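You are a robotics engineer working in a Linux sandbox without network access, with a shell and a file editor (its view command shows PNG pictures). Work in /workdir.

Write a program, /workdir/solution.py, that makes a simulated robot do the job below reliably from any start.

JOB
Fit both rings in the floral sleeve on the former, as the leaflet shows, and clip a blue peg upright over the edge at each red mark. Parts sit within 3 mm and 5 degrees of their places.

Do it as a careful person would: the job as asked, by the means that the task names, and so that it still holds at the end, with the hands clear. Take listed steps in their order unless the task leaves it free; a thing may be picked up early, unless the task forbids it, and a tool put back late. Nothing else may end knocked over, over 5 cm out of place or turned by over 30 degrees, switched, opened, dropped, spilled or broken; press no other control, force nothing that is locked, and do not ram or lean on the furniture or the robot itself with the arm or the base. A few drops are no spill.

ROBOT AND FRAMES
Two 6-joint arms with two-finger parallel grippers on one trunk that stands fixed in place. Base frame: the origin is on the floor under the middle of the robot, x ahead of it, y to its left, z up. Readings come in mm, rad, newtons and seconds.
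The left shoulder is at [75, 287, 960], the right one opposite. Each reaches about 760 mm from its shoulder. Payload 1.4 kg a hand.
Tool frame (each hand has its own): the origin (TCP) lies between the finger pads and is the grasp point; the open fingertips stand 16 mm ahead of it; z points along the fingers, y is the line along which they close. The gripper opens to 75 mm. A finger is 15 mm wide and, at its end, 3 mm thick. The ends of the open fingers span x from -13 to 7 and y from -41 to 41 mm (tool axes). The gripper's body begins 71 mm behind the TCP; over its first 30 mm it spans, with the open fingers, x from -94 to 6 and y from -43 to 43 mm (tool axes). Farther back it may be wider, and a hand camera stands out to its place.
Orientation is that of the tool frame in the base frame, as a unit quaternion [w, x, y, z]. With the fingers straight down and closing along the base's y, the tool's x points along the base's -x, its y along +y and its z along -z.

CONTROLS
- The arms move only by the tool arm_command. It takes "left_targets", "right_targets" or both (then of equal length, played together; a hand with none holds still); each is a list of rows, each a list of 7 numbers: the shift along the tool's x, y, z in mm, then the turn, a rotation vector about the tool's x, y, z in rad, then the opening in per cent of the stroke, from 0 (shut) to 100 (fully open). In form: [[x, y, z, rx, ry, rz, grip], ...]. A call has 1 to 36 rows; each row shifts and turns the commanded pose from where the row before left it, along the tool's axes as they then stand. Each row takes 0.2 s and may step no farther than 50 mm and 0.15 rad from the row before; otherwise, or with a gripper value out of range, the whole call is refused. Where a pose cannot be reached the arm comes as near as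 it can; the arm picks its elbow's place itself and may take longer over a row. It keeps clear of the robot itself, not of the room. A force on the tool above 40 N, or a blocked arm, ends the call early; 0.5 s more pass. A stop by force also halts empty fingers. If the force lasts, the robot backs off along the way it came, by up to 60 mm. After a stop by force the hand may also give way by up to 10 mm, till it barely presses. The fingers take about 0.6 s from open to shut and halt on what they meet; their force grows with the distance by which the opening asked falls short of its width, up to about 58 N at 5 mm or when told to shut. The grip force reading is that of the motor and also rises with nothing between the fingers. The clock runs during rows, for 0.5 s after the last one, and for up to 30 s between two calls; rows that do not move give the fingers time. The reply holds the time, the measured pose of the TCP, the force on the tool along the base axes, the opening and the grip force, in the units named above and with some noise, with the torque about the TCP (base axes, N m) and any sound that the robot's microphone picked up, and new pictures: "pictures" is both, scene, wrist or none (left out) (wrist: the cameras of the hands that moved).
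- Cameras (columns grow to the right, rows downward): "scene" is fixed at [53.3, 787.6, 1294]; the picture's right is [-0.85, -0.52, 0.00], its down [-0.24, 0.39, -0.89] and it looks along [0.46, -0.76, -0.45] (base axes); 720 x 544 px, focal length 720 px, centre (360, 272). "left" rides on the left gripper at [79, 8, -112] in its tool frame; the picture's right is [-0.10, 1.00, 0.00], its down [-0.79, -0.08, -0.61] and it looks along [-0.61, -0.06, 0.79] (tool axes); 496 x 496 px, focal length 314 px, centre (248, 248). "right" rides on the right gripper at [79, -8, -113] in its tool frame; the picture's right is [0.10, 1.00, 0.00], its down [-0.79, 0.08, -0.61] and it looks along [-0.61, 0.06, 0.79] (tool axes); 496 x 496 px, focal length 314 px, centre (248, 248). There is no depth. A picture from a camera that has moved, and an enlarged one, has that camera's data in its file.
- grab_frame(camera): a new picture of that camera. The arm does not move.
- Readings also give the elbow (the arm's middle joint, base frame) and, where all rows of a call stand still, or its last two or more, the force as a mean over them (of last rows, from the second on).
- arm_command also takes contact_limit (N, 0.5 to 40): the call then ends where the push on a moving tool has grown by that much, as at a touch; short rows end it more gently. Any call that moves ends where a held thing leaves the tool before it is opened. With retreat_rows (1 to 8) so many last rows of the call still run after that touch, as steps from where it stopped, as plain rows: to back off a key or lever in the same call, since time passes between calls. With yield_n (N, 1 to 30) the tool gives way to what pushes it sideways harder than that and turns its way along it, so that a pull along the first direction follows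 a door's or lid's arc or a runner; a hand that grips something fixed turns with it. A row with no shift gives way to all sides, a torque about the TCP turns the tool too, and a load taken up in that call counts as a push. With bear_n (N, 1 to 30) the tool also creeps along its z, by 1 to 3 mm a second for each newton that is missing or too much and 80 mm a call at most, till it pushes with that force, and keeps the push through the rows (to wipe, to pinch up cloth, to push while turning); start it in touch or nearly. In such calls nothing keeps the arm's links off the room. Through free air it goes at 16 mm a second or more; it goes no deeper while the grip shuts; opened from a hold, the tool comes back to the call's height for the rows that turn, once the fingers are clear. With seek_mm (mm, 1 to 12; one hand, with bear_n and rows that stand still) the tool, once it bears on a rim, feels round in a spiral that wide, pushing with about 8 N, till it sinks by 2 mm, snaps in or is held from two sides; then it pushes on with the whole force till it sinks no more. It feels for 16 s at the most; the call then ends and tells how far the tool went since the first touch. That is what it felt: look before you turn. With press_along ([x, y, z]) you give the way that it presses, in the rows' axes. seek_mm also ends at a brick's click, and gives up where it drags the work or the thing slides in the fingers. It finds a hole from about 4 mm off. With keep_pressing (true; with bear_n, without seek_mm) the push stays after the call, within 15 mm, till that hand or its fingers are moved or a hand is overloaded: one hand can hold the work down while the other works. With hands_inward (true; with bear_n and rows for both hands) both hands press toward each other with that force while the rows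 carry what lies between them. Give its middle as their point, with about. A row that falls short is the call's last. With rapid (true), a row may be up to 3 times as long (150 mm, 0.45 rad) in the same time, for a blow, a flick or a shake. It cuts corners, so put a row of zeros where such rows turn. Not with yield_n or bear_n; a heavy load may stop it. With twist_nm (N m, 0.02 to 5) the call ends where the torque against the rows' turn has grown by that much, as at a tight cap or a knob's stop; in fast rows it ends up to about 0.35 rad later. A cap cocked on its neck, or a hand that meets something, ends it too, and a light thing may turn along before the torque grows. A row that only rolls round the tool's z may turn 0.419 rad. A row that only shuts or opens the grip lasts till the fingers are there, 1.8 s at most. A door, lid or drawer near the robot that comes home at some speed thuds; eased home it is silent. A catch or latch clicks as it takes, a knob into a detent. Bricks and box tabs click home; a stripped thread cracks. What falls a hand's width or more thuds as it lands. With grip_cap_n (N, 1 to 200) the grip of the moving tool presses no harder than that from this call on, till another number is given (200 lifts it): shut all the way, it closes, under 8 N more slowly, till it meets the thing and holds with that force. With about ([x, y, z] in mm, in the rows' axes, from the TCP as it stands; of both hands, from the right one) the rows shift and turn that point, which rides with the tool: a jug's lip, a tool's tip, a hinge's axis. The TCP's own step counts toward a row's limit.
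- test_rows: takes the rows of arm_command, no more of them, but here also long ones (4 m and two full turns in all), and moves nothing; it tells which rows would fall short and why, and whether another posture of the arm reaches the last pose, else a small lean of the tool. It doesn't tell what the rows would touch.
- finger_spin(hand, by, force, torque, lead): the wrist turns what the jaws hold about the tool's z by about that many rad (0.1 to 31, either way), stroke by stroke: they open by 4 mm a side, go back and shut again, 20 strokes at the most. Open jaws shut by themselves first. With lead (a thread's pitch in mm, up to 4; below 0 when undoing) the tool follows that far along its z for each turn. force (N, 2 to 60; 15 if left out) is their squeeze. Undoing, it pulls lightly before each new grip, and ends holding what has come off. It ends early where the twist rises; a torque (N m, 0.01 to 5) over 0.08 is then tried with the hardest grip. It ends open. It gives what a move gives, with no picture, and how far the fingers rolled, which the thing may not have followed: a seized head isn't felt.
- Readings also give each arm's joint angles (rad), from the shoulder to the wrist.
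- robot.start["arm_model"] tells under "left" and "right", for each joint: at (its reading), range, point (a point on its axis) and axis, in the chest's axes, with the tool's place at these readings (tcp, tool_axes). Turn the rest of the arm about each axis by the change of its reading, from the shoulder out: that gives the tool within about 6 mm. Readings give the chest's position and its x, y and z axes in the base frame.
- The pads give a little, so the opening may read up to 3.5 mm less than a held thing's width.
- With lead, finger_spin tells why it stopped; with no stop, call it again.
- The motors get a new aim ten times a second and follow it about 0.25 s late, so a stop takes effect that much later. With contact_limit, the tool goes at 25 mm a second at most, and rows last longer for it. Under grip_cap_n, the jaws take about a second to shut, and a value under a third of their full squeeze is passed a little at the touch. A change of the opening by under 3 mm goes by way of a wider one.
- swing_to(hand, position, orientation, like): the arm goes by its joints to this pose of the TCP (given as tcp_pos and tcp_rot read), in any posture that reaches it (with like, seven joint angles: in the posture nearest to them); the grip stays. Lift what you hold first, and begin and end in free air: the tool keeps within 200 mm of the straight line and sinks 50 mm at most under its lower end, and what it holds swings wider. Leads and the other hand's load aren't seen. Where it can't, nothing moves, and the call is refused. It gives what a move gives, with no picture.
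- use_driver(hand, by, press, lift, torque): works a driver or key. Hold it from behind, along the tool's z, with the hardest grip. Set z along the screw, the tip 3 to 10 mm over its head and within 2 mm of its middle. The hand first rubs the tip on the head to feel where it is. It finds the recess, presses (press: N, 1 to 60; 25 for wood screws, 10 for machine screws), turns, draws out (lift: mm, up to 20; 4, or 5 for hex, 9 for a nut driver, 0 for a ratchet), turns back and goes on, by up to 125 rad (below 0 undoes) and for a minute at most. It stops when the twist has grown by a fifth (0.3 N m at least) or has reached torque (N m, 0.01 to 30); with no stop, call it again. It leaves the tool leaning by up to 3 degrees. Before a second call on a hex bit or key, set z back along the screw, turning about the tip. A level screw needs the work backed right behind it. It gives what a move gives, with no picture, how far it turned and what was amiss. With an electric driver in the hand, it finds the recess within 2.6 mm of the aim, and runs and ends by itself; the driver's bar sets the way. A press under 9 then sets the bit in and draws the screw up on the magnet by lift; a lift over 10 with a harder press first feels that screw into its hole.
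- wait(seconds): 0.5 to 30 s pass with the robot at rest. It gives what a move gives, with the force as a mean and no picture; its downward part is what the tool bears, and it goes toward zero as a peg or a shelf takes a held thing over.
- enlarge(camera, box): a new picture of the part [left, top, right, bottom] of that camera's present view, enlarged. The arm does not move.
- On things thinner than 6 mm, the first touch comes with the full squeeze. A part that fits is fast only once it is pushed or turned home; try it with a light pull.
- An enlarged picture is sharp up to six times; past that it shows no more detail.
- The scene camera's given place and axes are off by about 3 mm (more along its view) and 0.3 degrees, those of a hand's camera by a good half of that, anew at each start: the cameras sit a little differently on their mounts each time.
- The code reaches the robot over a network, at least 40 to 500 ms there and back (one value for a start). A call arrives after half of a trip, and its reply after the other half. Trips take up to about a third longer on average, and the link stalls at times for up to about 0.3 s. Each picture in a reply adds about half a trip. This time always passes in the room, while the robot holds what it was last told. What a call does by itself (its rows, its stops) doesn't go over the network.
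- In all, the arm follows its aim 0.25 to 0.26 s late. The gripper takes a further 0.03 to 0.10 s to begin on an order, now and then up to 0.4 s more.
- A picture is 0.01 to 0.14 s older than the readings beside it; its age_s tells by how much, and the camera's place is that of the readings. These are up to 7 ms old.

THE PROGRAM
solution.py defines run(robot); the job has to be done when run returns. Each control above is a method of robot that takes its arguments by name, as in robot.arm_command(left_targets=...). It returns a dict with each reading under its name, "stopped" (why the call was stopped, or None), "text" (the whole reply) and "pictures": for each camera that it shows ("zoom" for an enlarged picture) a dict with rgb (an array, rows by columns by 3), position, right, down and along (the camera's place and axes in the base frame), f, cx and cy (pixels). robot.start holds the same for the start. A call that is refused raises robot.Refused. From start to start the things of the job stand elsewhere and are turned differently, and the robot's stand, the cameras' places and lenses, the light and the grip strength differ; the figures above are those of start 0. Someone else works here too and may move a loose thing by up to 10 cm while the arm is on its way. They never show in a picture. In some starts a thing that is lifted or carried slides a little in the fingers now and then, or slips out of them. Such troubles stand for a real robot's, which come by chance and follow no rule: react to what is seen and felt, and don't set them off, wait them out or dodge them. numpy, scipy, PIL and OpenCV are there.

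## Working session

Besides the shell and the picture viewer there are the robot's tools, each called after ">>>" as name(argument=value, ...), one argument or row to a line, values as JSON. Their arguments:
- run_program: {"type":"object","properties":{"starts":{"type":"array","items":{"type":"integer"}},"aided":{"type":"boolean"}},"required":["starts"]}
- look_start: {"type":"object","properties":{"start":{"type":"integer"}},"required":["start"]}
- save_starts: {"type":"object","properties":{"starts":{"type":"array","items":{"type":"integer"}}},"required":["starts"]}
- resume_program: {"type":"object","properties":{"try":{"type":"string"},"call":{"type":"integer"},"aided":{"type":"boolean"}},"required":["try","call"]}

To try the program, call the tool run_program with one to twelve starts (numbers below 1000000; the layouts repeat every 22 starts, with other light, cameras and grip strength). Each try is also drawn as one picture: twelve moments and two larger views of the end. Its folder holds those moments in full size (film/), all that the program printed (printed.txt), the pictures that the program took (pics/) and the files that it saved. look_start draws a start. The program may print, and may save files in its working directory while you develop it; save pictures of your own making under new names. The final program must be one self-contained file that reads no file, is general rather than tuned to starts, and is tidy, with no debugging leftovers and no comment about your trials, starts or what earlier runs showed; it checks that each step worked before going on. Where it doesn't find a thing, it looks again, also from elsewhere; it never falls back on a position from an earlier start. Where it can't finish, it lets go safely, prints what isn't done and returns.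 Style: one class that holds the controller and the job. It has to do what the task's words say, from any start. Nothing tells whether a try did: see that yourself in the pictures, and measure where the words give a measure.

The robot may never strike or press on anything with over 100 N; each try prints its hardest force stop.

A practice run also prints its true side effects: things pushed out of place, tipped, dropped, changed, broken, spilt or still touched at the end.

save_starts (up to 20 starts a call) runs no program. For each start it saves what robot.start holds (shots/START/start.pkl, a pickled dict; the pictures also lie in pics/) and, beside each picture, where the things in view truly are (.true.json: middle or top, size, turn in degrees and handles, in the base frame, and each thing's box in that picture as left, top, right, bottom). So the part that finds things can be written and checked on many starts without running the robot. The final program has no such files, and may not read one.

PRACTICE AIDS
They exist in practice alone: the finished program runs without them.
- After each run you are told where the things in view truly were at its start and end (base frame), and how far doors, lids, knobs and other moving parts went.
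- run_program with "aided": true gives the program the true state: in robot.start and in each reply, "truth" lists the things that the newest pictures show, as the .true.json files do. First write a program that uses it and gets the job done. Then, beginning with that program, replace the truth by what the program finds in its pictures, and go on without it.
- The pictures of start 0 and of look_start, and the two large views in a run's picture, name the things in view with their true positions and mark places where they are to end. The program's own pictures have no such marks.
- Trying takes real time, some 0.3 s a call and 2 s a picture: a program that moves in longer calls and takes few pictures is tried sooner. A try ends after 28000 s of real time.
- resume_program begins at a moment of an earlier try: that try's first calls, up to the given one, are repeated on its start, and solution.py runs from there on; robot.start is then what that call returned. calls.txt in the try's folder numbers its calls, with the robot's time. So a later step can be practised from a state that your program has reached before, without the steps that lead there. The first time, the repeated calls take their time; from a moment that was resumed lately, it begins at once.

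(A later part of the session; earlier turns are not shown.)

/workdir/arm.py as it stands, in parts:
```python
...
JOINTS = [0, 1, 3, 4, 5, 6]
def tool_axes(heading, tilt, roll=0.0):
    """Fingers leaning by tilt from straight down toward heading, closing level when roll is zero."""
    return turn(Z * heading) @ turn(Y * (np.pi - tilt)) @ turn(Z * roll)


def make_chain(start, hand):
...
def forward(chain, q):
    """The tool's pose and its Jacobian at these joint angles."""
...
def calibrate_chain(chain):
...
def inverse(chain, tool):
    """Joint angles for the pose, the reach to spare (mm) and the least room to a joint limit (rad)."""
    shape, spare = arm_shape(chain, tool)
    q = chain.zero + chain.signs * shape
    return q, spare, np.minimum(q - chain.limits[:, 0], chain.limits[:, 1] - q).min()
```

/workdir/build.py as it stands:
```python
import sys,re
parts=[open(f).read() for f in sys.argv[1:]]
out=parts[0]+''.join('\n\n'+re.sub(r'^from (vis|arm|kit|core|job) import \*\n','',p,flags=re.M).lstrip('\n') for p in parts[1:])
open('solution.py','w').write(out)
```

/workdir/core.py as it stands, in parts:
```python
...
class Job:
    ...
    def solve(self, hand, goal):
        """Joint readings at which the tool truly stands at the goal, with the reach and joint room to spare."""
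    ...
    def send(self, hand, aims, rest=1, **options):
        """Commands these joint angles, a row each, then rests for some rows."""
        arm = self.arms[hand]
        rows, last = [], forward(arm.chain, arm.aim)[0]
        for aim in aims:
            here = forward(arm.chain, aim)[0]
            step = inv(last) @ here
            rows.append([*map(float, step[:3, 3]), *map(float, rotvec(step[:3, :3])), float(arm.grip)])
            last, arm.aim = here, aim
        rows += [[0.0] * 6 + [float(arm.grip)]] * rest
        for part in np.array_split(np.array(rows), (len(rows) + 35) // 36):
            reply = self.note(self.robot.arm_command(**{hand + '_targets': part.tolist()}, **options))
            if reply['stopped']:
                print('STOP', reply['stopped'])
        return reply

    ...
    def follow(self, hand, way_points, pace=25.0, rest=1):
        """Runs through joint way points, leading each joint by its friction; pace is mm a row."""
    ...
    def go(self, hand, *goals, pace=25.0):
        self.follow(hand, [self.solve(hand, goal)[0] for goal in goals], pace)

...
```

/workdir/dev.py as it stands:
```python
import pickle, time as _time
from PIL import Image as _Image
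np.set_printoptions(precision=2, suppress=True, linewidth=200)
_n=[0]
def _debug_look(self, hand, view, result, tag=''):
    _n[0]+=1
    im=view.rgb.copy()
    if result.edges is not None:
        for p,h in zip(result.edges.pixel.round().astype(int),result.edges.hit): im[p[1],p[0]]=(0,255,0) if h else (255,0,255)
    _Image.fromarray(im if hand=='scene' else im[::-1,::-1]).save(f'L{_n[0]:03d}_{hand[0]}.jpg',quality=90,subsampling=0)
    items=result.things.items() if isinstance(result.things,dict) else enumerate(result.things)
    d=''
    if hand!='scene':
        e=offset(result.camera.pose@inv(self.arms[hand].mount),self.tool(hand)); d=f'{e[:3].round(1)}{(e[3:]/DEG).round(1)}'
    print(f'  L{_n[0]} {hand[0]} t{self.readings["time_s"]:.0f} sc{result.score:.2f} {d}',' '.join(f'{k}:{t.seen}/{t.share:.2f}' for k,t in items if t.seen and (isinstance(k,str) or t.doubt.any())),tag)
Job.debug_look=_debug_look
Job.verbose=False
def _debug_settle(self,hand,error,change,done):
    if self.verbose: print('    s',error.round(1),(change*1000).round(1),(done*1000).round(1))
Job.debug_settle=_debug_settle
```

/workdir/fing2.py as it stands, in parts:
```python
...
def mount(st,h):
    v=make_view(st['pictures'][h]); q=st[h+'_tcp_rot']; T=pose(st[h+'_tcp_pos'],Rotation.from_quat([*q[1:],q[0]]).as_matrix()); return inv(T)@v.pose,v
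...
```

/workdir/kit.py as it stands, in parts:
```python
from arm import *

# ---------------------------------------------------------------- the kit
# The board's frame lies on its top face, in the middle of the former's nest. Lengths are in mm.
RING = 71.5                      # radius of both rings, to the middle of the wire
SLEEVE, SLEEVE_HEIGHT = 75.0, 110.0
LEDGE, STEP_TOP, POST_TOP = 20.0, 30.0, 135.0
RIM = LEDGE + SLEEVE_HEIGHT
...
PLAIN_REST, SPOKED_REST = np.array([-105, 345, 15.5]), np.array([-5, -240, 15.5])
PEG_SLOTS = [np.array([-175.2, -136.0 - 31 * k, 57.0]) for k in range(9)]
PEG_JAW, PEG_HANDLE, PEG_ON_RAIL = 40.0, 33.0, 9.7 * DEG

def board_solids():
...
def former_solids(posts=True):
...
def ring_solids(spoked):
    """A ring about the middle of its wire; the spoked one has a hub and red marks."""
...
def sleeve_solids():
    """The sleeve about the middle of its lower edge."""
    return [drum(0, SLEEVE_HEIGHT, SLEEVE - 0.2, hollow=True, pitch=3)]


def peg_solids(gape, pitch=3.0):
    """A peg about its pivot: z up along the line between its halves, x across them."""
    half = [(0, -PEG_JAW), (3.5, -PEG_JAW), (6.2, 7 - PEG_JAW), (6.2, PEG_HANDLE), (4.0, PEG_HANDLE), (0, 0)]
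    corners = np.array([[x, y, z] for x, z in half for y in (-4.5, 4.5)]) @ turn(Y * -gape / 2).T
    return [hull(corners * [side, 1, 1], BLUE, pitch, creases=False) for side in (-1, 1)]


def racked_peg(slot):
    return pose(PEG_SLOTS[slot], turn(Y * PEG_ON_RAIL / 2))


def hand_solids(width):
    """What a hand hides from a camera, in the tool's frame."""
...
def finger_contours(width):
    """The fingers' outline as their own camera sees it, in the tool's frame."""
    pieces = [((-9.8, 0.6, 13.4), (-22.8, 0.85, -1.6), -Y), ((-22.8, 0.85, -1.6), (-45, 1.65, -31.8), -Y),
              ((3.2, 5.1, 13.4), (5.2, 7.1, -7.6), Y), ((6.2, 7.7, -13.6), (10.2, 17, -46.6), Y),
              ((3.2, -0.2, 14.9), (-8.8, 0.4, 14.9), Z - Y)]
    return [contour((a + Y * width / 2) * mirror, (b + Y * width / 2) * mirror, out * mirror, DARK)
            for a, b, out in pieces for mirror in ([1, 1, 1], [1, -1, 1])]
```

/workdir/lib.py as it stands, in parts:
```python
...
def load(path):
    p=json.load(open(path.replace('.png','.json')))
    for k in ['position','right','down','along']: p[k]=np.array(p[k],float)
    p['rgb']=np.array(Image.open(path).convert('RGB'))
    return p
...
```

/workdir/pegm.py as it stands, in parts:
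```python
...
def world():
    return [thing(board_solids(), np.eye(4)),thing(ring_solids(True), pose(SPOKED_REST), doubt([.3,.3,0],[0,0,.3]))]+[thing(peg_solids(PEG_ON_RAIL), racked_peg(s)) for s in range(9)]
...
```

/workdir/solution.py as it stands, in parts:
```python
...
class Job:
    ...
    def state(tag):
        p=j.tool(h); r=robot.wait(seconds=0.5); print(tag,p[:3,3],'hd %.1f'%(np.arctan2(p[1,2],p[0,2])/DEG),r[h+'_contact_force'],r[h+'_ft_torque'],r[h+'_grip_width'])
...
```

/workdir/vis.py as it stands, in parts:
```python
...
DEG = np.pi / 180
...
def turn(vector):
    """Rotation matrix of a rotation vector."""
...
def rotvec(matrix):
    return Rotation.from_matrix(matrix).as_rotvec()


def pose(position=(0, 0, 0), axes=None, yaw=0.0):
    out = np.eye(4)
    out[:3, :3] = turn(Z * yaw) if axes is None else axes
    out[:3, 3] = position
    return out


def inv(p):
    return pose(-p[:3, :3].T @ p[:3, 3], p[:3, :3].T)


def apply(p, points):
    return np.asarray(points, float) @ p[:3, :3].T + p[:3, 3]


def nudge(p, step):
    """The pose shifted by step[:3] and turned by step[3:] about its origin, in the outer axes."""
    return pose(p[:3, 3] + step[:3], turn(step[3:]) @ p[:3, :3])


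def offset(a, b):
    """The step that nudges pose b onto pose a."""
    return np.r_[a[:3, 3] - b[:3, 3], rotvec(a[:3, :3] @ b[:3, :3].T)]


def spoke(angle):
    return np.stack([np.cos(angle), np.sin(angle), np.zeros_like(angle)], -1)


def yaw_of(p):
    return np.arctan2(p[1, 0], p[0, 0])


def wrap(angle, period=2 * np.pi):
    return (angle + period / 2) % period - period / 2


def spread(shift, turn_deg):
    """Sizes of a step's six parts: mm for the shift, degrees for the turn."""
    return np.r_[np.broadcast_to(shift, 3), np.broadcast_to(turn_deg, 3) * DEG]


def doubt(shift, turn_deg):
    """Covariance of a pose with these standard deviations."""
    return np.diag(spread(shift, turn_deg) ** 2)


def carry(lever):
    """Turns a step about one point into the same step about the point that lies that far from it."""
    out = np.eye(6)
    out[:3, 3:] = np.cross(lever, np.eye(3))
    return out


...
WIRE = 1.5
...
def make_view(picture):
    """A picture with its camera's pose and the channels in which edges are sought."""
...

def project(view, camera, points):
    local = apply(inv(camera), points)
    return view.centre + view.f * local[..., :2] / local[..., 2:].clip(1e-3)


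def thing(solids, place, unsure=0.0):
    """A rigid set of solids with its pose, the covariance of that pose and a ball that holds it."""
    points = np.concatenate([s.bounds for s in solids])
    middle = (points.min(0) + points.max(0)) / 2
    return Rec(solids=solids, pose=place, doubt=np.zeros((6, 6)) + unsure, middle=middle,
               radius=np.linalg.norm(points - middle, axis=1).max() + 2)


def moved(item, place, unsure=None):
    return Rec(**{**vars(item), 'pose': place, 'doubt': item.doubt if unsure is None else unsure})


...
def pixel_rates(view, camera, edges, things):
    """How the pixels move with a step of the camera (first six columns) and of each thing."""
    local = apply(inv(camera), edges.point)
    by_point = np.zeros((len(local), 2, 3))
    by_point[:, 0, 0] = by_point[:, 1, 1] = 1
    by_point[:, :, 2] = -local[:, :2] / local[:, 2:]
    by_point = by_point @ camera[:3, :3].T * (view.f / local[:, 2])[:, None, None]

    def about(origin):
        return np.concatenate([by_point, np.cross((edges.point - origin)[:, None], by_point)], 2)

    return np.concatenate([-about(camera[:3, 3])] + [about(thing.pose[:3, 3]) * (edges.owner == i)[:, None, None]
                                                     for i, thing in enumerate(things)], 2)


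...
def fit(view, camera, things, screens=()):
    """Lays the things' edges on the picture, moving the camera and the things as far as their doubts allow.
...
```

```bash
cd /workdir && python3 - <<'E'
s=open('core.py').read()
s=s.replace("""        for aim in aims:
            here = forward(arm.chain, aim)[0]
            step = inv(last) @ here
            rows.append([*map(float, step[:3, 3]), *map(float, rotvec(step[:3, :3])), float(arm.grip)])
            last, arm.aim = here, aim
""","""        for goal in aims:
            for aim in np.linspace(arm.aim, goal, int(np.abs(goal - arm.aim).sum() / 0.14) + 2)[1:]:
                for aim in np.linspace(arm.aim, aim, int(np.linalg.norm(offset(forward(arm.chain, aim)[0], last)[:3]) / 45) + 2)[1:]:
                    here = forward(arm.chain, aim)[0]
                    step = inv(last) @ here
                    rows.append([*map(float, step[:3, 3]), *map(float, rotvec(step[:3, :3])), float(arm.grip)])
                    last, arm.aim = here, aim
""")
s=s.replace("""        self.follow(hand, [self.solve(hand, goal)[0] for goal in goals], pace)""","""        plans = [self.solve(hand, goal) for goal in goals]
        if min(p[1] for p in plans) < 2 or min(p[2] for p in plans) < 0: print('UNREACH', [p[1:] for p in plans])
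        self.follow(hand, [p[0] for p in plans], pace)""")
open('core.py','w').write(s)
E
python3 build.py vis.py arm.py kit.py core.py dev.py exp4.py
```

```text
(no output)
```

>>> run_program(
  starts=[10],
  aided=true,
)

```text
start 10: the program crashed; ended at 241 s after 55 calls; force stops 0; side effects: none; picture: runs/012_start10/film.png
truly, at the start (base frame, mm): plain ring middle [429.0, 235.0, 767.0], turned -90.0 degrees; floral sleeve middle [534.0, 80.0, 807.0], turned -90.0 degrees; spoked ring middle [529.0, -350.0, 773.0], turned -90.0 degrees; blue peg middle [362.0, -246.0, 806.0], turned 0.0 degrees; blue peg middle [362.0, -277.0, 806.0], turned 0.0 degrees; blue peg middle [362.0, -308.0, 806.0], turned 0.0 degrees; blue peg middle [362.0, -339.0, 806.0], turned 0.0 degrees; blue peg middle [362.0, -370.0, 806.0], turned 0.0 degrees; blue peg middle [362.0, -401.0, 806.0], turned 0.0 degrees; blue peg middle [362.0, -432.0, 806.0], turned 0.0 degrees; blue peg middle [362.0, -463.0, 806.0], turned 0.0 degrees; blue peg middle [362.0, -494.0, 806.0], turned 0.0 degrees; blue peg lever middle [354.0, -494.0, 803.0], turned to 9.7 degrees (shut 0.0, open 15.0); blue peg lever middle [354.0, -463.0, 803.0], turned to 9.7 degrees (shut 0.0, open 15.0); blue peg lever middle [354.0, -432.0, 803.0], turned to 9.7 degrees (shut 0.0, open 15.0); blue peg lever middle [354.0, -401.0, 803.0], turned to 9.7 degrees (shut 0.0, open 15.0)
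truly, at the end (base frame, mm): plain ring middle [429.0, 235.0, 767.0], turned -90.0 degrees; floral sleeve middle [534.0, 80.0, 807.0], turned -90.0 degrees; spoked ring middle [529.0, -350.0, 773.0], turned -90.0 degrees; blue peg middle [362.0, -246.0, 807.0], turned 0.0 degrees; blue peg middle [362.0, -277.0, 807.0], turned 0.0 degrees; blue peg middle [362.0, -308.0, 807.0], turned 0.0 degrees; blue peg middle [362.0, -339.0, 807.0], turned 0.0 degrees; blue peg middle [362.0, -370.0, 807.0], turned 0.0 degrees; blue peg middle [362.0, -401.0, 807.0], turned 0.0 degrees; blue peg middle [362.0, -432.0, 807.0], turned 0.0 degrees; blue peg middle [362.0, -463.0, 807.0], turned 0.0 degrees; blue peg middle [362.0, -494.0, 807.0], turned 0.0 degrees; blue peg lever middle [354.0, -370.0, 804.0], turned to 9.4 degrees (shut 0.0, open 15.0); blue peg lever middle [354.0, -339.0, 804.0], turned to 9.4 degrees (shut 0.0, open 15.0); blue peg lever middle [354.0, -401.0, 804.0], turned to 9.4 degrees (shut 0.0, open 15.0); blue peg lever middle [354.0, -308.0, 804.0], turned to 9.4 degrees (shut 0.0, open 15.0)
truly, parts that move: blue peg lever turns from 0 (shut) to 15 (open) degrees: 9.7 at the start, 9.7 to 9.7 on the way, 9.7 at the end; blue peg lever turns from 0 (shut) to 15 (open) degrees: 9.7 at the start, 9.7 to 9.7 on the way, 9.7 at the end; blue peg lever turns from 0 (shut) to 15 (open) degrees: 9.7 at the start, 9.7 to 9.7 on the way, 9.7 at the end; blue peg lever turns from 0 (shut) to 15 (open) degrees: 9.7 at the start, 9.7 to 9.7 on the way, 9.7 at the end; blue peg lever turns from 0 (shut) to 15 (open) degrees: 9.7 at the start, 9.7 to 9.7 on the way, 9.7 at the end; blue peg lever turns from 0 (shut) to 15 (open) degrees: 9.7 at the start,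 9.5 to 9.7 on the way, 9.5 at the end; blue peg lever turns from 0 (shut) to 15 (open) degrees: 9.7 at the start, 9.7 to 9.7 on the way, 9.7 at the end; blue peg lever turns from 0 (shut) to 15 (open) degrees: 9.7 at the start, 9.5 to 9.7 on the way, 9.5 at the end
ht [  76.73   -9.91 -110.6 ] [  80.64   -8.95 -111.28] 0.8297931704865363
  L2 r t3 sc0.73 [ 1.1  0.7 -0.2][-0.   2.6  4.8] board:506/0.93 former:407/0.98 spoked:354/0.99 sleeve:145/0.94 
  L3 l t13 sc0.66 [-0.9  0.2 -0.4][ 0.2 -0.1  0.2] board:466/0.88 former:707/0.96 spoked:249/0.98 sleeve:267/0.94 
  L4 r t20 sc0.75 [ 2.4 -7.1 -0.9][-0.7 -1.  -0.2] board:266/0.91 former:703/0.94 plain:158/0.99 spoked:91/1.00 sleeve:193/0.94 
  L5 r t26 sc0.70 [ 2.1 -0.2  1.8][-0.1  0.2  0.1] board:187/0.87 former:465/0.94 plain:182/0.90 sleeve:235/0.96 
free [-20.63 -35.98 117.75] hd 60.8 [1.9, 0.8, -0.1] [-0.01, -0.04, -0.03] 40.1
held [-20.7  -35.59 117.76] hd 60.5 [0.0, 0.6, 0.5] [0.02, -0.21, 0.01] 17.4
235 [-24.51 -33.8  118.01] hd 55.5 [3.6, -0.1, 0.2] [0.12, 0.24, 0.15] 17.4
230 [-27.44 -32.26 117.89] hd 50.9 [2.8, -1.1, -0.9] [0.09, 0.2, 0.14] 17.4
225 [-29.42 -29.86 117.72] hd 46.0 [3.5, 0.1, -0.7] [0.07, 0.12, 0.2] 17.4
220 [-31.73 -26.85 117.69] hd 40.7 [2.2, -1.1, -0.6] [0.12, 0.07, 0.19] 17.4
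215 [-33.99 -24.29 117.98] hd 35.9 [1.9, -1.1, -0.6] [0.16, 0.09, 0.2] 17.4
210 [-36.63 -20.71 117.87] hd 31.1 [2.6, -0.6, -0.8] [0.13, 0.1, 0.15] 17.4
  L6 l t55 sc0.66 [-0.2 -0.3 -0.2][-0.  -0.1 -0. ] board:419/0.87 former:651/0.97 spoked:198/0.98 sleeve:261/0.98 
former [-1.63 -0.91  0.  ] -27.485772383742514
124 [-37.   -21.21 118.69] hd 30.7 [1.0, -0.6, -4.5] [0.09, -0.12, 0.04] 17.4
130 [-37.46 -21.16 120.3 ] hd 30.6 [1.4, 0.5, -5.3] [0.07, -0.17, 0.06] 17.4
136 [-38.15 -21.08 124.19] hd 30.4 [1.2, 0.0, -6.9] [0.08, -0.16, 0.08] 17.5
142 [-45.55 -26.1  126.78] hd 30.6 [2.5, 0.2, -4.5] [-0.13, 0.01, 0.05] 17.4
148 [-49.46 -25.54 127.91] hd 31.2 [-0.2, 0.3, -5.5] [-0.1, 0.09, 0.09] 17.4
open [-37.53 -21.05 120.35] hd 29.2 [-0.2, 0.4, 1.4] [-0.01, 0.05, -0.02] 39.3
  L7 l t80 sc0.53 [-0.3 -0.4 -0.1][ 0.  -0.1 -0.1] board:467/0.83 former:725/0.54 spoked:264/0.98 sleeve:260/0.95 
former [-1.6  -1.31  0.  ] -25.634670518888555
Traceback (most recent call last):
  File "solution.py", line 867, in run
    r=robot.grab_frame(camera='scene'); print(r['time_s'],[(x['centre'],) for x in r['truth'] if x['name']=='blue peg'][:3],[x for x in r['truth'] if x['name']=='blue peg lever'][:1])
                                              ~^^^^^^^^^^
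KeyError: 'time_s'
```

```bash
grep -v '^  L' /workdir/runs/012*/printed.txt | cut -c1-200 | head -24
```

```text
mount left [  78.32    7.1  -111.21] [  78.44    6.73 -111.9 ] 0.7749499521058915
mount right [  76.73   -9.91 -110.6 ] [  80.64   -8.95 -111.28] 0.8297931704865363
free [-20.63 -35.98 117.75] hd 60.8 [1.9, 0.8, -0.1] [-0.01, -0.04, -0.03] 40.1
held [-20.7  -35.59 117.76] hd 60.5 [0.0, 0.6, 0.5] [0.02, -0.21, 0.01] 17.4
235 [-24.51 -33.8  118.01] hd 55.5 [3.6, -0.1, 0.2] [0.12, 0.24, 0.15] 17.4
230 [-27.44 -32.26 117.89] hd 50.9 [2.8, -1.1, -0.9] [0.09, 0.2, 0.14] 17.4
225 [-29.42 -29.86 117.72] hd 46.0 [3.5, 0.1, -0.7] [0.07, 0.12, 0.2] 17.4
220 [-31.73 -26.85 117.69] hd 40.7 [2.2, -1.1, -0.6] [0.12, 0.07, 0.19] 17.4
215 [-33.99 -24.29 117.98] hd 35.9 [1.9, -1.1, -0.6] [0.16, 0.09, 0.2] 17.4
210 [-36.63 -20.71 117.87] hd 31.1 [2.6, -0.6, -0.8] [0.13, 0.1, 0.15] 17.4
former [-1.63 -0.91  0.  ] -27.485772383742514
124 [-37.   -21.21 118.69] hd 30.7 [1.0, -0.6, -4.5] [0.09, -0.12, 0.04] 17.4
130 [-37.46 -21.16 120.3 ] hd 30.6 [1.4, 0.5, -5.3] [0.07, -0.17, 0.06] 17.4
136 [-38.15 -21.08 124.19] hd 30.4 [1.2, 0.0, -6.9] [0.08, -0.16, 0.08] 17.5
142 [-45.55 -26.1  126.78] hd 30.6 [2.5, 0.2, -4.5] [-0.13, 0.01, 0.05] 17.4
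148 [-49.46 -25.54 127.91] hd 31.2 [-0.2, 0.3, -5.5] [-0.1, 0.09, 0.09] 17.4
open [-37.53 -21.05 120.35] hd 29.2 [-0.2, 0.4, 1.4] [-0.01, 0.05, -0.02] 39.3
former [-1.6  -1.31  0.  ] -25.634670518888555
Traceback (most recent call last):
  File "solution.py", line 867, in run
```

```bash
cd /workdir && cat > reach2.py <<'E'
from kit import *
import pickle
np.set_printoptions(linewidth=220)
st=pickle.load(open('shots/0/start.pkl','rb'))
ch={h:calibrate_chain(make_chain(st,h)) for h in('left','right')}
print(ch['right'].lengths,ch['right'].limits.T)
def ok(h,p,hd,t,sp=10):
    q,s,r=inverse(ch[h],pose(p,tool_axes(hd*DEG,t*DEG))); return s>sp and r>0.04
def rng(h,p,hd):
    ts=[t for t in range(0,86) if ok(h,p,hd,t)]
    return (ts[0],ts[-1]) if ts else (-1,-1)
for L in [(634,40),(684,-60),(634,-10),(534,-110),(634,-60),(584,-110),(684,40),(684,-110)]:
    o=np.array([*L,752.]); print('==',L)
    for h,side,azs in (('right',1,range(90,200,10)),('right',-1,range(220,330,10)),('left',1,range(40,150,10)),('left',-1,range(170,280,10))):
        print(h,side,' '.join('%d:%d/%d'%(az,rng(h,o+73*spoke(az*DEG)+Z*180,az-90*side)[0],rng(h,o+73*spoke(az*DEG)+Z*135,az-90*side)[0]) for az in azs))
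    for hd in (-90,-85,90,85):
        print('  pick',hd,[rng('right',o+s+Z*25,hd) for s in PEG_SLOTS+[np.array([-175,-398,57])]])
E
python3 reach2.py
```

```text
[np.float64(263.9690512162364), np.float64(252.23744765597363), np.float64(74.08815413664041), np.float64(19.983242980057035)] [[-2.58309 -1.53589  0.03491 -1.53589  0.03491 -2.05949]
 [ 3.01942  2.05949  3.05433  1.53589  3.10669  2.05949]]
== (634, 40)
right 1 90:77/75 100:67/64 110:60/57 120:55/52 130:51/48 140:49/46 150:49/45 160:50/46 170:53/49 180:61/56 190:79/76
right -1 220:-1/-1 230:82/79 240:63/58 250:54/49 260:50/46 270:49/45 280:49/46 290:51/48 300:54/51 310:59/56 320:66/63
left 1 40:60/56 50:53/49 60:48/45 70:44/41 80:42/38 90:40/36 100:40/35 110:40/36 120:44/38 130:53/45 140:-1/85
left -1 170:-1/-1 180:55/47 190:45/39 200:41/36 210:40/35 220:40/36 230:41/38 240:44/40 250:47/44 260:52/49 270:59/55
  pick -90 [(0, 9), (0, 18), (0, 25), (0, 32), (0, 38), (0, 45), (0, 51), (0, 57), (0, 63), (0, 66)]
  pick -85 [(0, 20), (0, 27), (0, 34), (0, 40), (0, 46), (0, 52), (0, 58), (0, 64), (0, 70), (0, 73)]
  pick 90 [(0, 85), (0, 85), (0, 84), (0, 77), (0, 70), (0, 64), (0, 58), (0, 52), (0, 46), (0, 43)]
  pick 85 [(0, 85), (0, 85), (0, 85), (0, 84), (0, 77), (0, 71), (0, 65), (0, 59), (0, 53), (0, 50)]
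== (684, -60)
right 1 90:67/65 100:60/57 110:55/52 120:52/49 130:50/46 140:49/45 150:50/46 160:53/49 170:61/56 180:78/75 190:-1/-1
right -1 220:83/81 230:64/59 240:54/50 250:50/46 260:49/45 270:49/46 280:51/48 290:54/51 300:59/56 310:66/63 320:76/73
left 1 40:-1/-1 50:77/74 60:70/67 70:65/63 80:63/60 90:63/60 100:65/62 110:71/68 120:81/79 130:-1/-1 140:-1/-1
left -1 170:-1/-1 180:81/79 190:71/68 200:65/62 210:63/60 220:63/60 230:65/63 240:70/67 250:77/74 260:-1/-1 270:-1/-1
  pick -90 [(0, 37), (0, 43), (0, 49), (0, 55), (0, 61), (0, 66), (0, 72), (0, 78), (0, 85), (0, 85)]
  pick -85 [(0, 44), (0, 51), (0, 57), (0, 62), (0, 68), (0, 74), (0, 80), (0, 85), (0, 85), (0, 85)]
  pick 90 [(0, 77), (0, 71), (0, 65), (0, 59), (0, 53), (0, 47), (0, 41), (0, 35), (0, 29), (0, 26)]
  pick 85 [(0, 84), (0, 78), (0, 72), (0, 66), (0, 60), (0, 55), (0, 49), (0, 42), (0, 34), (0, 31)]
== (634, -10)
right 1 90:64/61 100:57/54 110:51/48 120:48/44 130:45/41 140:43/40 150:43/39 160:44/39 170:48/42 180:57/50 190:84/81
right -1 220:-1/-1 230:63/56 240:50/44 250:45/40 260:43/39 270:43/39 280:44/41 290:46/43 300:50/47 310:55/52 320:61/58
left 1 40:63/60 50:56/53 60:51/48 70:48/45 80:46/43 90:45/41 100:45/41 110:48/43 120:55/49 130:71/66 140:-1/-1
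left -1 170:81/77 180:58/53 190:50/45 200:46/42 210:45/41 220:45/42 230:47/44 240:50/47 250:55/51 260:61/57 270:69/66
  pick -90 [(0, 22), (0, 29), (0, 36), (0, 42), (0, 48), (0, 55), (0, 61), (0, 67), (0, 73), (0, 76)]
  pick -85 [(0, 31), (0, 37), (0, 43), (0, 49), (0, 55), (0, 61), (0, 68), (0, 74), (0, 81), (0, 84)]
  pick 90 [(0, 85), (0, 80), (0, 73), (0, 66), (0, 60), (0, 54), (0, 48), (0, 42), (0, 35), (0, 32)]
  pick 85 [(0, 85), (0, 85), (0, 80), (0, 73), (0, 67), (0, 61), (0, 55), (0, 49), (0, 43), (0, 40)]
== (534, -110)
right 1 90:27/23 100:24/19 110:20/16 120:17/13 130:14/10 140:12/7 150:9/3 160:5/0 170:2/0 180:0/0 190:0/0
right -1 220:0/0 230:1/0 240:4/0 250:7/2 260:11/6 270:13/9 280:16/12 290:19/15 300:22/18 310:26/21 320:30/26
left 1 40:49/45 50:45/41 60:42/38 70:40/36 80:39/35 90:39/35 100:41/36 110:47/40 120:66/56 130:-1/-1 140:-1/-1
left -1 170:46/39 180:41/36 190:39/35 200:39/35 210:40/36 220:42/39 230:45/42 240:50/46 250:55/52 260:63/60 270:74/72
  pick -90 [(0, 36), (0, 43), (0, 50), (0, 57), (0, 64), (0, 72), (0, 80), (0, 85), (0, 85), (0, 85)]
  pick -85 [(0, 42), (0, 49), (0, 56), (0, 63), (0, 70), (0, 78), (0, 85), (0, 85), (0, 85), (0, 85)]
  pick 90 [(0, 60), (0, 53), (0, 46), (0, 39), (0, 32), (0, 24), (0, 16), (0, 7), (-1, -1), (-1, -1)]
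  pick 85 [(0, 66), (0, 59), (0, 52), (0, 45), (0, 38), (0, 31), (0, 24), (0, 17), (0, 8), (0, 4)]
== (634, -60)
right 1 90:55/52 100:49/46 110:45/41 120:42/38 130:39/36 140:38/34 150:38/33 160:39/34 170:43/36 180:54/45 190:-1/-1
right -1 220:71/58 230:47/40 240:40/35 250:38/33 260:38/34 270:38/35 280:40/37 290:43/40 300:47/43 310:52/48 320:59/55
left 1 40:68/65 50:61/58 60:56/53 70:53/50 80:52/48 90:51/48 100:53/49 110:58/54 120:69/65 130:-1/85 140:-1/-1
left -1 170:79/76 180:63/59 190:55/51 200:52/48 210:51/48 220:52/49 230:54/51 240:58/55 250:63/61 260:72/69 270:85/84
  pick -90 [(0, 33), (0, 40), (0, 46), (0, 52), (0, 58), (0, 65), (0, 71), (0, 77), (0, 84), (0, 85)]
  pick -85 [(0, 41), (0, 47), (0, 53), (0, 59), (0, 65), (0, 71), (0, 78), (0, 85), (0, 85), (0, 85)]
  pick 90 [(0, 75), (0, 69), (0, 63), (0, 56), (0, 50), (0, 44), (0, 38), (0, 31), (0, 24), (0, 21)]
  pick 85 [(0, 83), (0, 76), (0, 70), (0, 63), (0, 57), (0, 51), (0, 45), (0, 39), (0, 33), (0, 30)]
== (584, -110)
right 1 90:38/34 100:33/29 110:30/26 120:27/23 130:24/20 140:22/18 150:21/16 160:19/13 170:18/11 180:18/7 190:24/0
right -1 220:18/7 230:18/11 240:19/13 250:21/16 260:22/18 270:25/20 280:27/23 290:30/26 300:33/29 310:38/34 320:43/39
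left 1 40:60/57 50:55/52 60:51/48 70:49/46 80:48/45 90:49/45 100:52/48 110:59/54 120:76/71 130:-1/-1 140:-1/-1
left -1 170:64/59 180:54/49 190:50/46 200:48/45 210:49/45 220:50/47 230:53/50 240:58/55 250:64/61 260:73/71 270:-1/-1
  pick -90 [(0, 40), (0, 47), (0, 53), (0, 60), (0, 66), (0, 73), (0, 81), (0, 85), (0, 85), (0, 85)]
  pick -85 [(0, 47), (0, 53), (0, 60), (0, 66), (0, 73), (0, 80), (0, 85), (0, 85), (0, 85), (0, 85)]
  pick 90 [(0, 63), (0, 56), (0, 50), (0, 43), (0, 36), (0, 29), (0, 22), (0, 14), (0, 5), (0, 1)]
  pick 85 [(0, 69), (0, 63), (0, 56), (0, 50), (0, 43), (0, 37), (0, 30), (0, 23), (0, 16), (0, 13)]
== (684, 40)
right 1 90:-1/-1 100:82/80 110:72/69 120:66/63 130:62/59 140:60/57 150:60/57 160:63/59 170:69/65 180:79/77 190:-1/-1
right -1 220:-1/-1 230:-1/-1 240:76/73 250:66/63 260:62/58 270:60/57 280:61/58 290:63/60 300:67/64 310:74/72 320:-1/-1
left 1 40:77/74 50:67/64 60:60/57 70:56/53 80:53/50 90:51/48 100:51/47 110:53/49 120:58/54 130:69/65 140:-1/-1
left -1 170:-1/-1 180:77/74 190:62/58 200:55/51 210:52/48 220:51/47 230:52/49 240:54/51 250:58/55 260:63/60 270:71/69
  pick -90 [(0, 16), (0, 23), (0, 30), (0, 36), (0, 42), (0, 48), (0, 54), (0, 59), (0, 65), (0, 68)]
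  pick -85 [(0, 21), (0, 28), (0, 35), (0, 42), (0, 50), (0, 55), (0, 61), (0, 67), (0, 72), (0, 75)]
  pick 90 [(0, 85), (0, 85), (0, 84), (0, 78), (0, 72), (0, 66), (0, 60), (0, 54), (0, 49), (0, 46)]
  pick 85 [(2, 85), (0, 85), (0, 85), (0, 85), (0, 79), (0, 73), (0, 67), (0, 62), (0, 56), (0, 54)]
== (684, -110)
right 1 90:59/56 100:54/51 110:50/47 120:47/44 130:45/42 140:45/41 150:46/42 160:51/45 170:61/55 180:85/83 190:-1/-1
right -1 220:68/62 230:53/48 240:48/43 250:45/41 260:45/41 270:46/43 280:49/45 290:52/49 300:57/54 310:64/61 320:74/71
left 1 40:-1/-1 50:-1/-1 60:78/76 70:73/71 80:71/69 90:72/70 100:77/74 110:-1/84 120:-1/-1 130:-1/-1 140:-1/-1
left -1 170:-1/-1 180:-1/-1 190:79/76 200:73/71 210:71/69 220:72/70 230:76/74 240:83/82 250:-1/-1 260:-1/-1 270:-1/-1
  pick -90 [(0, 47), (0, 53), (0, 58), (0, 64), (0, 70), (0, 76), (0, 82), (0, 85), (0, 85), (2, 85)]
  pick -85 [(0, 54), (0, 60), (0, 66), (0, 71), (0, 77), (0, 84), (0, 85), (0, 85), (0, 85), (3, 85)]
  pick 90 [(0, 67), (0, 61), (0, 55), (0, 50), (0, 44), (0, 38), (0, 32), (0, 25), (0, 18), (0, 15)]
  pick 85 [(0, 74), (0, 68), (0, 63), (0, 57), (0, 51), (0, 44), (0, 37), (0, 30), (0, 23), (0, 20)]
```

```bash
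cd /workdir && mkdir -p old && cp core.py kit.py vis.py dev.py old/ && python3 - <<'E'
s=open('vis.py').read()
s=s.replace('''def thing(solids, place, unsure=0.0):
    """A rigid set of solids with its pose, the covariance of that pose and a ball that holds it."""
    points = np.concatenate([s.bounds for s in solids])
    middle = (points.min(0) + points.max(0)) / 2
    return Rec(solids=solids, pose=place, doubt=np.zeros((6, 6)) + unsure, middle=middle,
               radius=np.linalg.norm(points - middle, axis=1).max() + 2)


def moved(item, place, unsure=None):
    return Rec(**{**vars(item), 'pose': place, 'doubt': item.doubt if unsure is None else unsure})
''','''def thing(solids, place, unsure=0.0, slack=0.0):
    """A rigid set of solids with its pose, that pose's covariance and what is added to it between two looks."""
    points = np.concatenate([s.bounds for s in solids])
    middle = (points.min(0) + points.max(0)) / 2
    return Rec(solids=solids, pose=place, doubt=np.zeros((6, 6)) + unsure, slack=slack, middle=middle,
               radius=np.linalg.norm(points - middle, axis=1).max() + 2, seen=0, share=0.0)


def moved(item, place, unsure=None):
    return Rec(**{**vars(item), 'pose': place, 'doubt': item.doubt if unsure is None else unsure})


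def reframed(item, frame):
    """The thing, given in that frame, in the frame's outer axes."""
    both = block_diag(frame[:3, :3], frame[:3, :3])
    return moved(item, frame @ item.pose, both @ item.doubt @ both.T)


def gap(item, points):
    """The least distance from the points to the thing, roughly; below zero inside it."""
    local = apply(inv(item.pose), points)
    least = np.linalg.norm(local - item.middle, axis=1).min() - item.radius
    if least > 40:
        return least
    gaps = []
    for s in item.solids:
        if s.kind == 'hull':
            gaps.append((local @ s.planes[:, :3].T + s.planes[:, 3]).max(1).min())
        elif s.kind == 'drum':
            out = np.hypot(local[:, 0], local[:, 1]) - s.radius
            gaps.append(np.max([np.abs(out) if s.hollow else out, s.low - local[:, 2], local[:, 2] - s.high], 0).min())
        elif s.kind == 'wire':
            gaps.append(np.linalg.norm(local[:, None] - s.points, axis=2).min() - WIRE)
    return min(gaps)
''')
s=s.replace('''def spoke(angle):''','''def about(point, vector):
    """The motion that turns by a rotation vector about a point."""
    return pose(point) @ pose(axes=turn(vector)) @ pose(-np.asarray(point))


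def raised(p, height):
    return pose(Z * height) @ p


def lean_of(p):
    return np.arccos(np.clip(p[2, 2], -1, 1))


def spoke(angle):''')
s=s.replace('''def wrap(angle''','''def bearing(v):
    return np.arctan2(v[1], v[0])


def wrap(angle''')
s=s.replace("    def about(origin):\n","    def rates(origin):\n").replace("""    return np.concatenate([-about(camera[:3, 3])] + [about(thing.pose[:3, 3]) * (edges.owner == i)[:, None, None]
                                                     for i, thing in enumerate(things)], 2)""","""    return np.concatenate([-rates(camera[:3, 3])] + [rates(item.pose[:3, 3]) * (edges.owner == i)[:, None, None]
                                                     for i, item in enumerate(things)], 2)""")
s=s.replace("""    return np.arctan2(p[1, 0], p[0, 0])""","""    return bearing(p[:, 0])""")
s=s.replace('''def project(view, camera, points):''','''def blue_patches(view):
    """The pixels of the blue patches in a picture, largest first."""
    blue = (view.channels[..., 1] / 3 + view.channels[..., 2] / 1.5 < -0.4) & (view.channels[..., 2] < -0.15)
    labels = cv2.connectedComponents(cv2.dilate(blue.astype(np.uint8), np.ones((25, 25))))[1] * blue
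    sizes = np.bincount(labels[blue])
    return [np.argwhere(labels == k)[:, ::-1] for k in np.argsort(-sizes)[:4] if sizes[k] > 60]


def cast(view, camera, pixels, height):
    """Where the pixels' rays reach that height."""
    rays = np.c_[(pixels - view.centre) / view.f, np.ones(len(pixels))] @ camera[:3, :3].T
    return camera[:3, 3] + rays * (height - camera[2, 3]) / np.minimum(rays[:, 2:], -1e-3)


def project(view, camera, points):''')
open('vis.py','w').write(s)

s=open('kit.py').read()
s=s.replace("PEG_JAW, PEG_HANDLE, PEG_ON_RAIL = 40.0, 33.0, 9.7 * DEG","""PEG_JAW, PEG_HANDLE = 40.0, 33.0               # from the pivot to either end
PEG_ON_RAIL, PEG_OPEN = 9.7 * DEG, 14.5 * DEG  # angles between its halves
SEAT = 128.5                                   # height of the spoked ring's wire in the notches
CORNER = np.array([6.5, 0, 16.0])              # the lowest point of leaning fingers, in the tool's frame""")
s+='''

def hand_points(width):
    """Points on the fingers, the gripper's body, the wrist and the camera, in the tool's frame."""
    ribs = [((6.5, 0, 16), (6.5, 0, -10)), ((6.5, 4, 16), (6.5, 8, -10)), ((6.5, 8, -10), (12, 22, -58)),
            ((6.5, 0, -10), (12, 0, -58)), ((-10, 4, 16), (-66, 22, -58))]
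    fingers = np.concatenate([np.linspace(a, b, 7) for a, b in ribs]) + Y * width / 2
    body = list(product((-94, -60, -27, 6), (-43, -15, 15, 43), (-71, -101)))
    wrist = [(-44, 0, z) + 38 * spoke(k * np.pi / 4) for k in range(8) for z in (-135, -170, -205)]
    return np.r_[fingers, fingers * [1, -1, 1], body, wrist]


def pinch(point, heading, tilt):
    """The tool's pose with the fingers' lowest corner at the point."""
    return pose(point, tool_axes(heading, tilt)) @ pose(-CORNER)


def rim_pinch(radius, height, depth, heading, side, tilt):
    """A pinch across a round edge, that deep; side 1 has the edge's middle on the right, -1 on the left."""
    ahead = depth * (1 / np.tan(max(84 * DEG - tilt, 0.2)) - 1 / np.tan(max(tilt, 0.5))) / 2
    point = radius * spoke(heading + side * np.pi / 2) + ahead * spoke(heading) + Z * (height - depth)
    return pinch(point, heading, tilt)
'''
s=s.replace("from arm import *\n","from arm import *\nfrom itertools import product\n")
open('kit.py','w').write(s)
E
cat > core.py <<'E'
from kit import *

HANDS = ('left', 'right')
STROKE = 75.0
FRICTION = np.array([5, 13, 10, 10, 5.5, 4.5]) * 1e-3    # how far each joint trails its command, rad
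ROUGHNESS = np.array([2, 2.5, 4, 2, 1.5, 1.5]) * 1e-3    # how exactly a joint can be set, rad
PLAY = np.array([4, 1, 1, 1, 2, 2]) * 1e-3               # half the play between motor and link, rad
JOINT_SETS = [np.array(s, bool) for s in product((0, 1), repeat=6)][1:]
BOARD_HEIGHT = 750.0                                     # a first guess at a table top; the pictures correct it


class Trouble(Exception):
    """A step did not work."""


def other(hand):
    return HANDS[hand == 'left']


def found(item, share=0.7, count=25):
    return item.seen >= count and item.share >= share


class Job:
    def __init__(self, robot):
        self.robot = robot
        self.readings = dict(robot.start)
        self.board = np.eye(4)
        self.world = {}
        self.arms = {}
        for hand in HANDS:
            chain = calibrate_chain(make_chain(robot.start, hand))
            self.arms[hand] = Rec(chain=chain, q=chain.at, aim=chain.at, lag=np.outer(FRICTION, [-1, 1]),
                                  way=np.zeros(6), play=np.zeros(6), travel=np.zeros(6), grip=100.0,
                                  sightings=[], held=None, load=None, lens=make_view(robot.start['pictures'][hand]))
        self.note(robot.start)
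        for arm in self.arms.values():
            arm.mount = inv(forward(arm.chain, arm.q)[0]) @ arm.lens.pose

    # ------------------------------------------------------------ readings and their errors

    def note(self, reply):
        """Takes in a reply; the joint readings are sharpened with the tool's finer position."""
        self.readings.update(reply)
        for hand, arm in self.arms.items():
            q = np.array(self.readings[hand + '_joint angles'])[JOINTS]
            w, x, y, z = self.readings[hand + '_tcp_rot']
            read = pose(self.readings[hand + '_tcp_pos'], Rotation.from_quat([x, y, z, w]).as_matrix())
            tool, jacobian = forward(arm.chain, q)
            weight = 1 / spread(0.12, 0.05)
            a = jacobian * weight[:, None]
            q = q + np.linalg.solve(a.T @ a + np.eye(6) / 0.5e-3 ** 2, a.T @ (offset(read, tool) * weight))
            change = q - arm.q
            arm.play = np.clip(arm.play + change / PLAY, -1, 1)
            arm.travel = arm.travel + np.where(np.abs(change) > 0.8e-3, np.abs(change), 0)
            arm.q = q
        return reply

    def width(self, hand):
        return self.readings[hand + '_grip_width']

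    def posture(self, hand, q, play=None):
        """The tool's pose as read (board frame), and the terms in which the reading's error is modelled."""
        arm = self.arms[hand]
        tool, jacobian = forward(arm.chain, q)
        base = carry(tool[:3, 3] - arm.chain.points[0])
        own = np.kron(np.eye(2), tool[:3, :3])
        load = (carry(tool[:3, :3] @ [-44, 0, -120]) @ jacobian)[2] / 500
        terms = np.c_[jacobian * 2.5 * DEG, base * spread(15, 2), own * spread(3, 1), jacobian * load * DEG,
                      jacobian * (q - arm.chain.at) * 0.7 * DEG, jacobian * PLAY * (arm.play if play is None else play)]
        to_board = np.kron(np.eye(2), self.board[:3, :3].T)
        return Rec(q=q, pose=inv(self.board) @ tool, terms=to_board @ terms, jacobian=to_board @ jacobian,
                   travel=arm.travel + np.abs(q - arm.q))

    @staticmethod
    def stacked(postures):
        return Rec(**{key: np.array([vars(p)[key] for p in postures]) for key in ('q', 'terms', 'jacobian', 'travel')})

    @staticmethod
    def kinship(a, b):
        """Covariance of the reading errors between two stacks of postures."""
        near = np.exp(-0.5 * ((a.q[:, None] - b.q) ** 2).sum(2) / 0.6 ** 2)
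        recent = np.exp(-np.abs(a.travel[:, None] - b.travel) / 0.02) * (0.3 * PLAY) ** 2
        out = (a.jacobian[:, None] * recent[:, :, None]) @ b.jacobian.transpose(0, 2, 1)
        out = (out + near[:, :, None, None] * doubt(1.5, 0.3)).transpose(0, 2, 1, 3).reshape(6 * len(a.q), -1)
        return out + a.terms.reshape(len(out), -1) @ b.terms.reshape(6 * len(b.q), -1).T

    def learn(self, hand, tool, point, unsure):
        """Adds a sighting of where the tool truly is, with the covariance that it has about that point."""
        arm = self.arms[hand]
        here = self.posture(hand, arm.q)
        lever = carry(tool[:3, 3] - point)
        here.error, here.doubt = offset(tool, here.pose), lever @ unsure @ lever.T + doubt(0.1, 0.03)
        if len(arm.sightings) >= 40:
            qs = np.array([s.q for s in arm.sightings] + [arm.q])
            gaps = np.linalg.norm(qs[:, None] - qs, axis=2) + np.tril(np.full((len(qs),) * 2, 99.0))
            del arm.sightings[gaps.min(1)[:-4].argmin()]
        arm.sightings.append(here)
        arm.stack = self.stacked(arm.sightings)
        arm.precision = np.linalg.inv(self.kinship(arm.stack, arm.stack) + block_diag(*[s.doubt for s in arm.sightings]))
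        arm.weights = arm.precision @ np.concatenate([s.error for s in arm.sightings])

    def truly(self, hand, here):
        arm = self.arms[hand]
        return nudge(here.pose, self.kinship(self.stacked([here]), arm.stack) @ arm.weights) if arm.sightings else here.pose

    def tool(self, hand):
        """The tool's true pose in the board's frame."""
        return self.truly(hand, self.posture(hand, self.arms[hand].q))

    def tool_doubt(self, hand, point):
        """The covariance of the tool's pose, about that point."""
        arm = self.arms[hand]
        here = self.posture(hand, arm.q)
        unsure = self.kinship(self.stacked([here]), self.stacked([here]))
        if arm.sightings:
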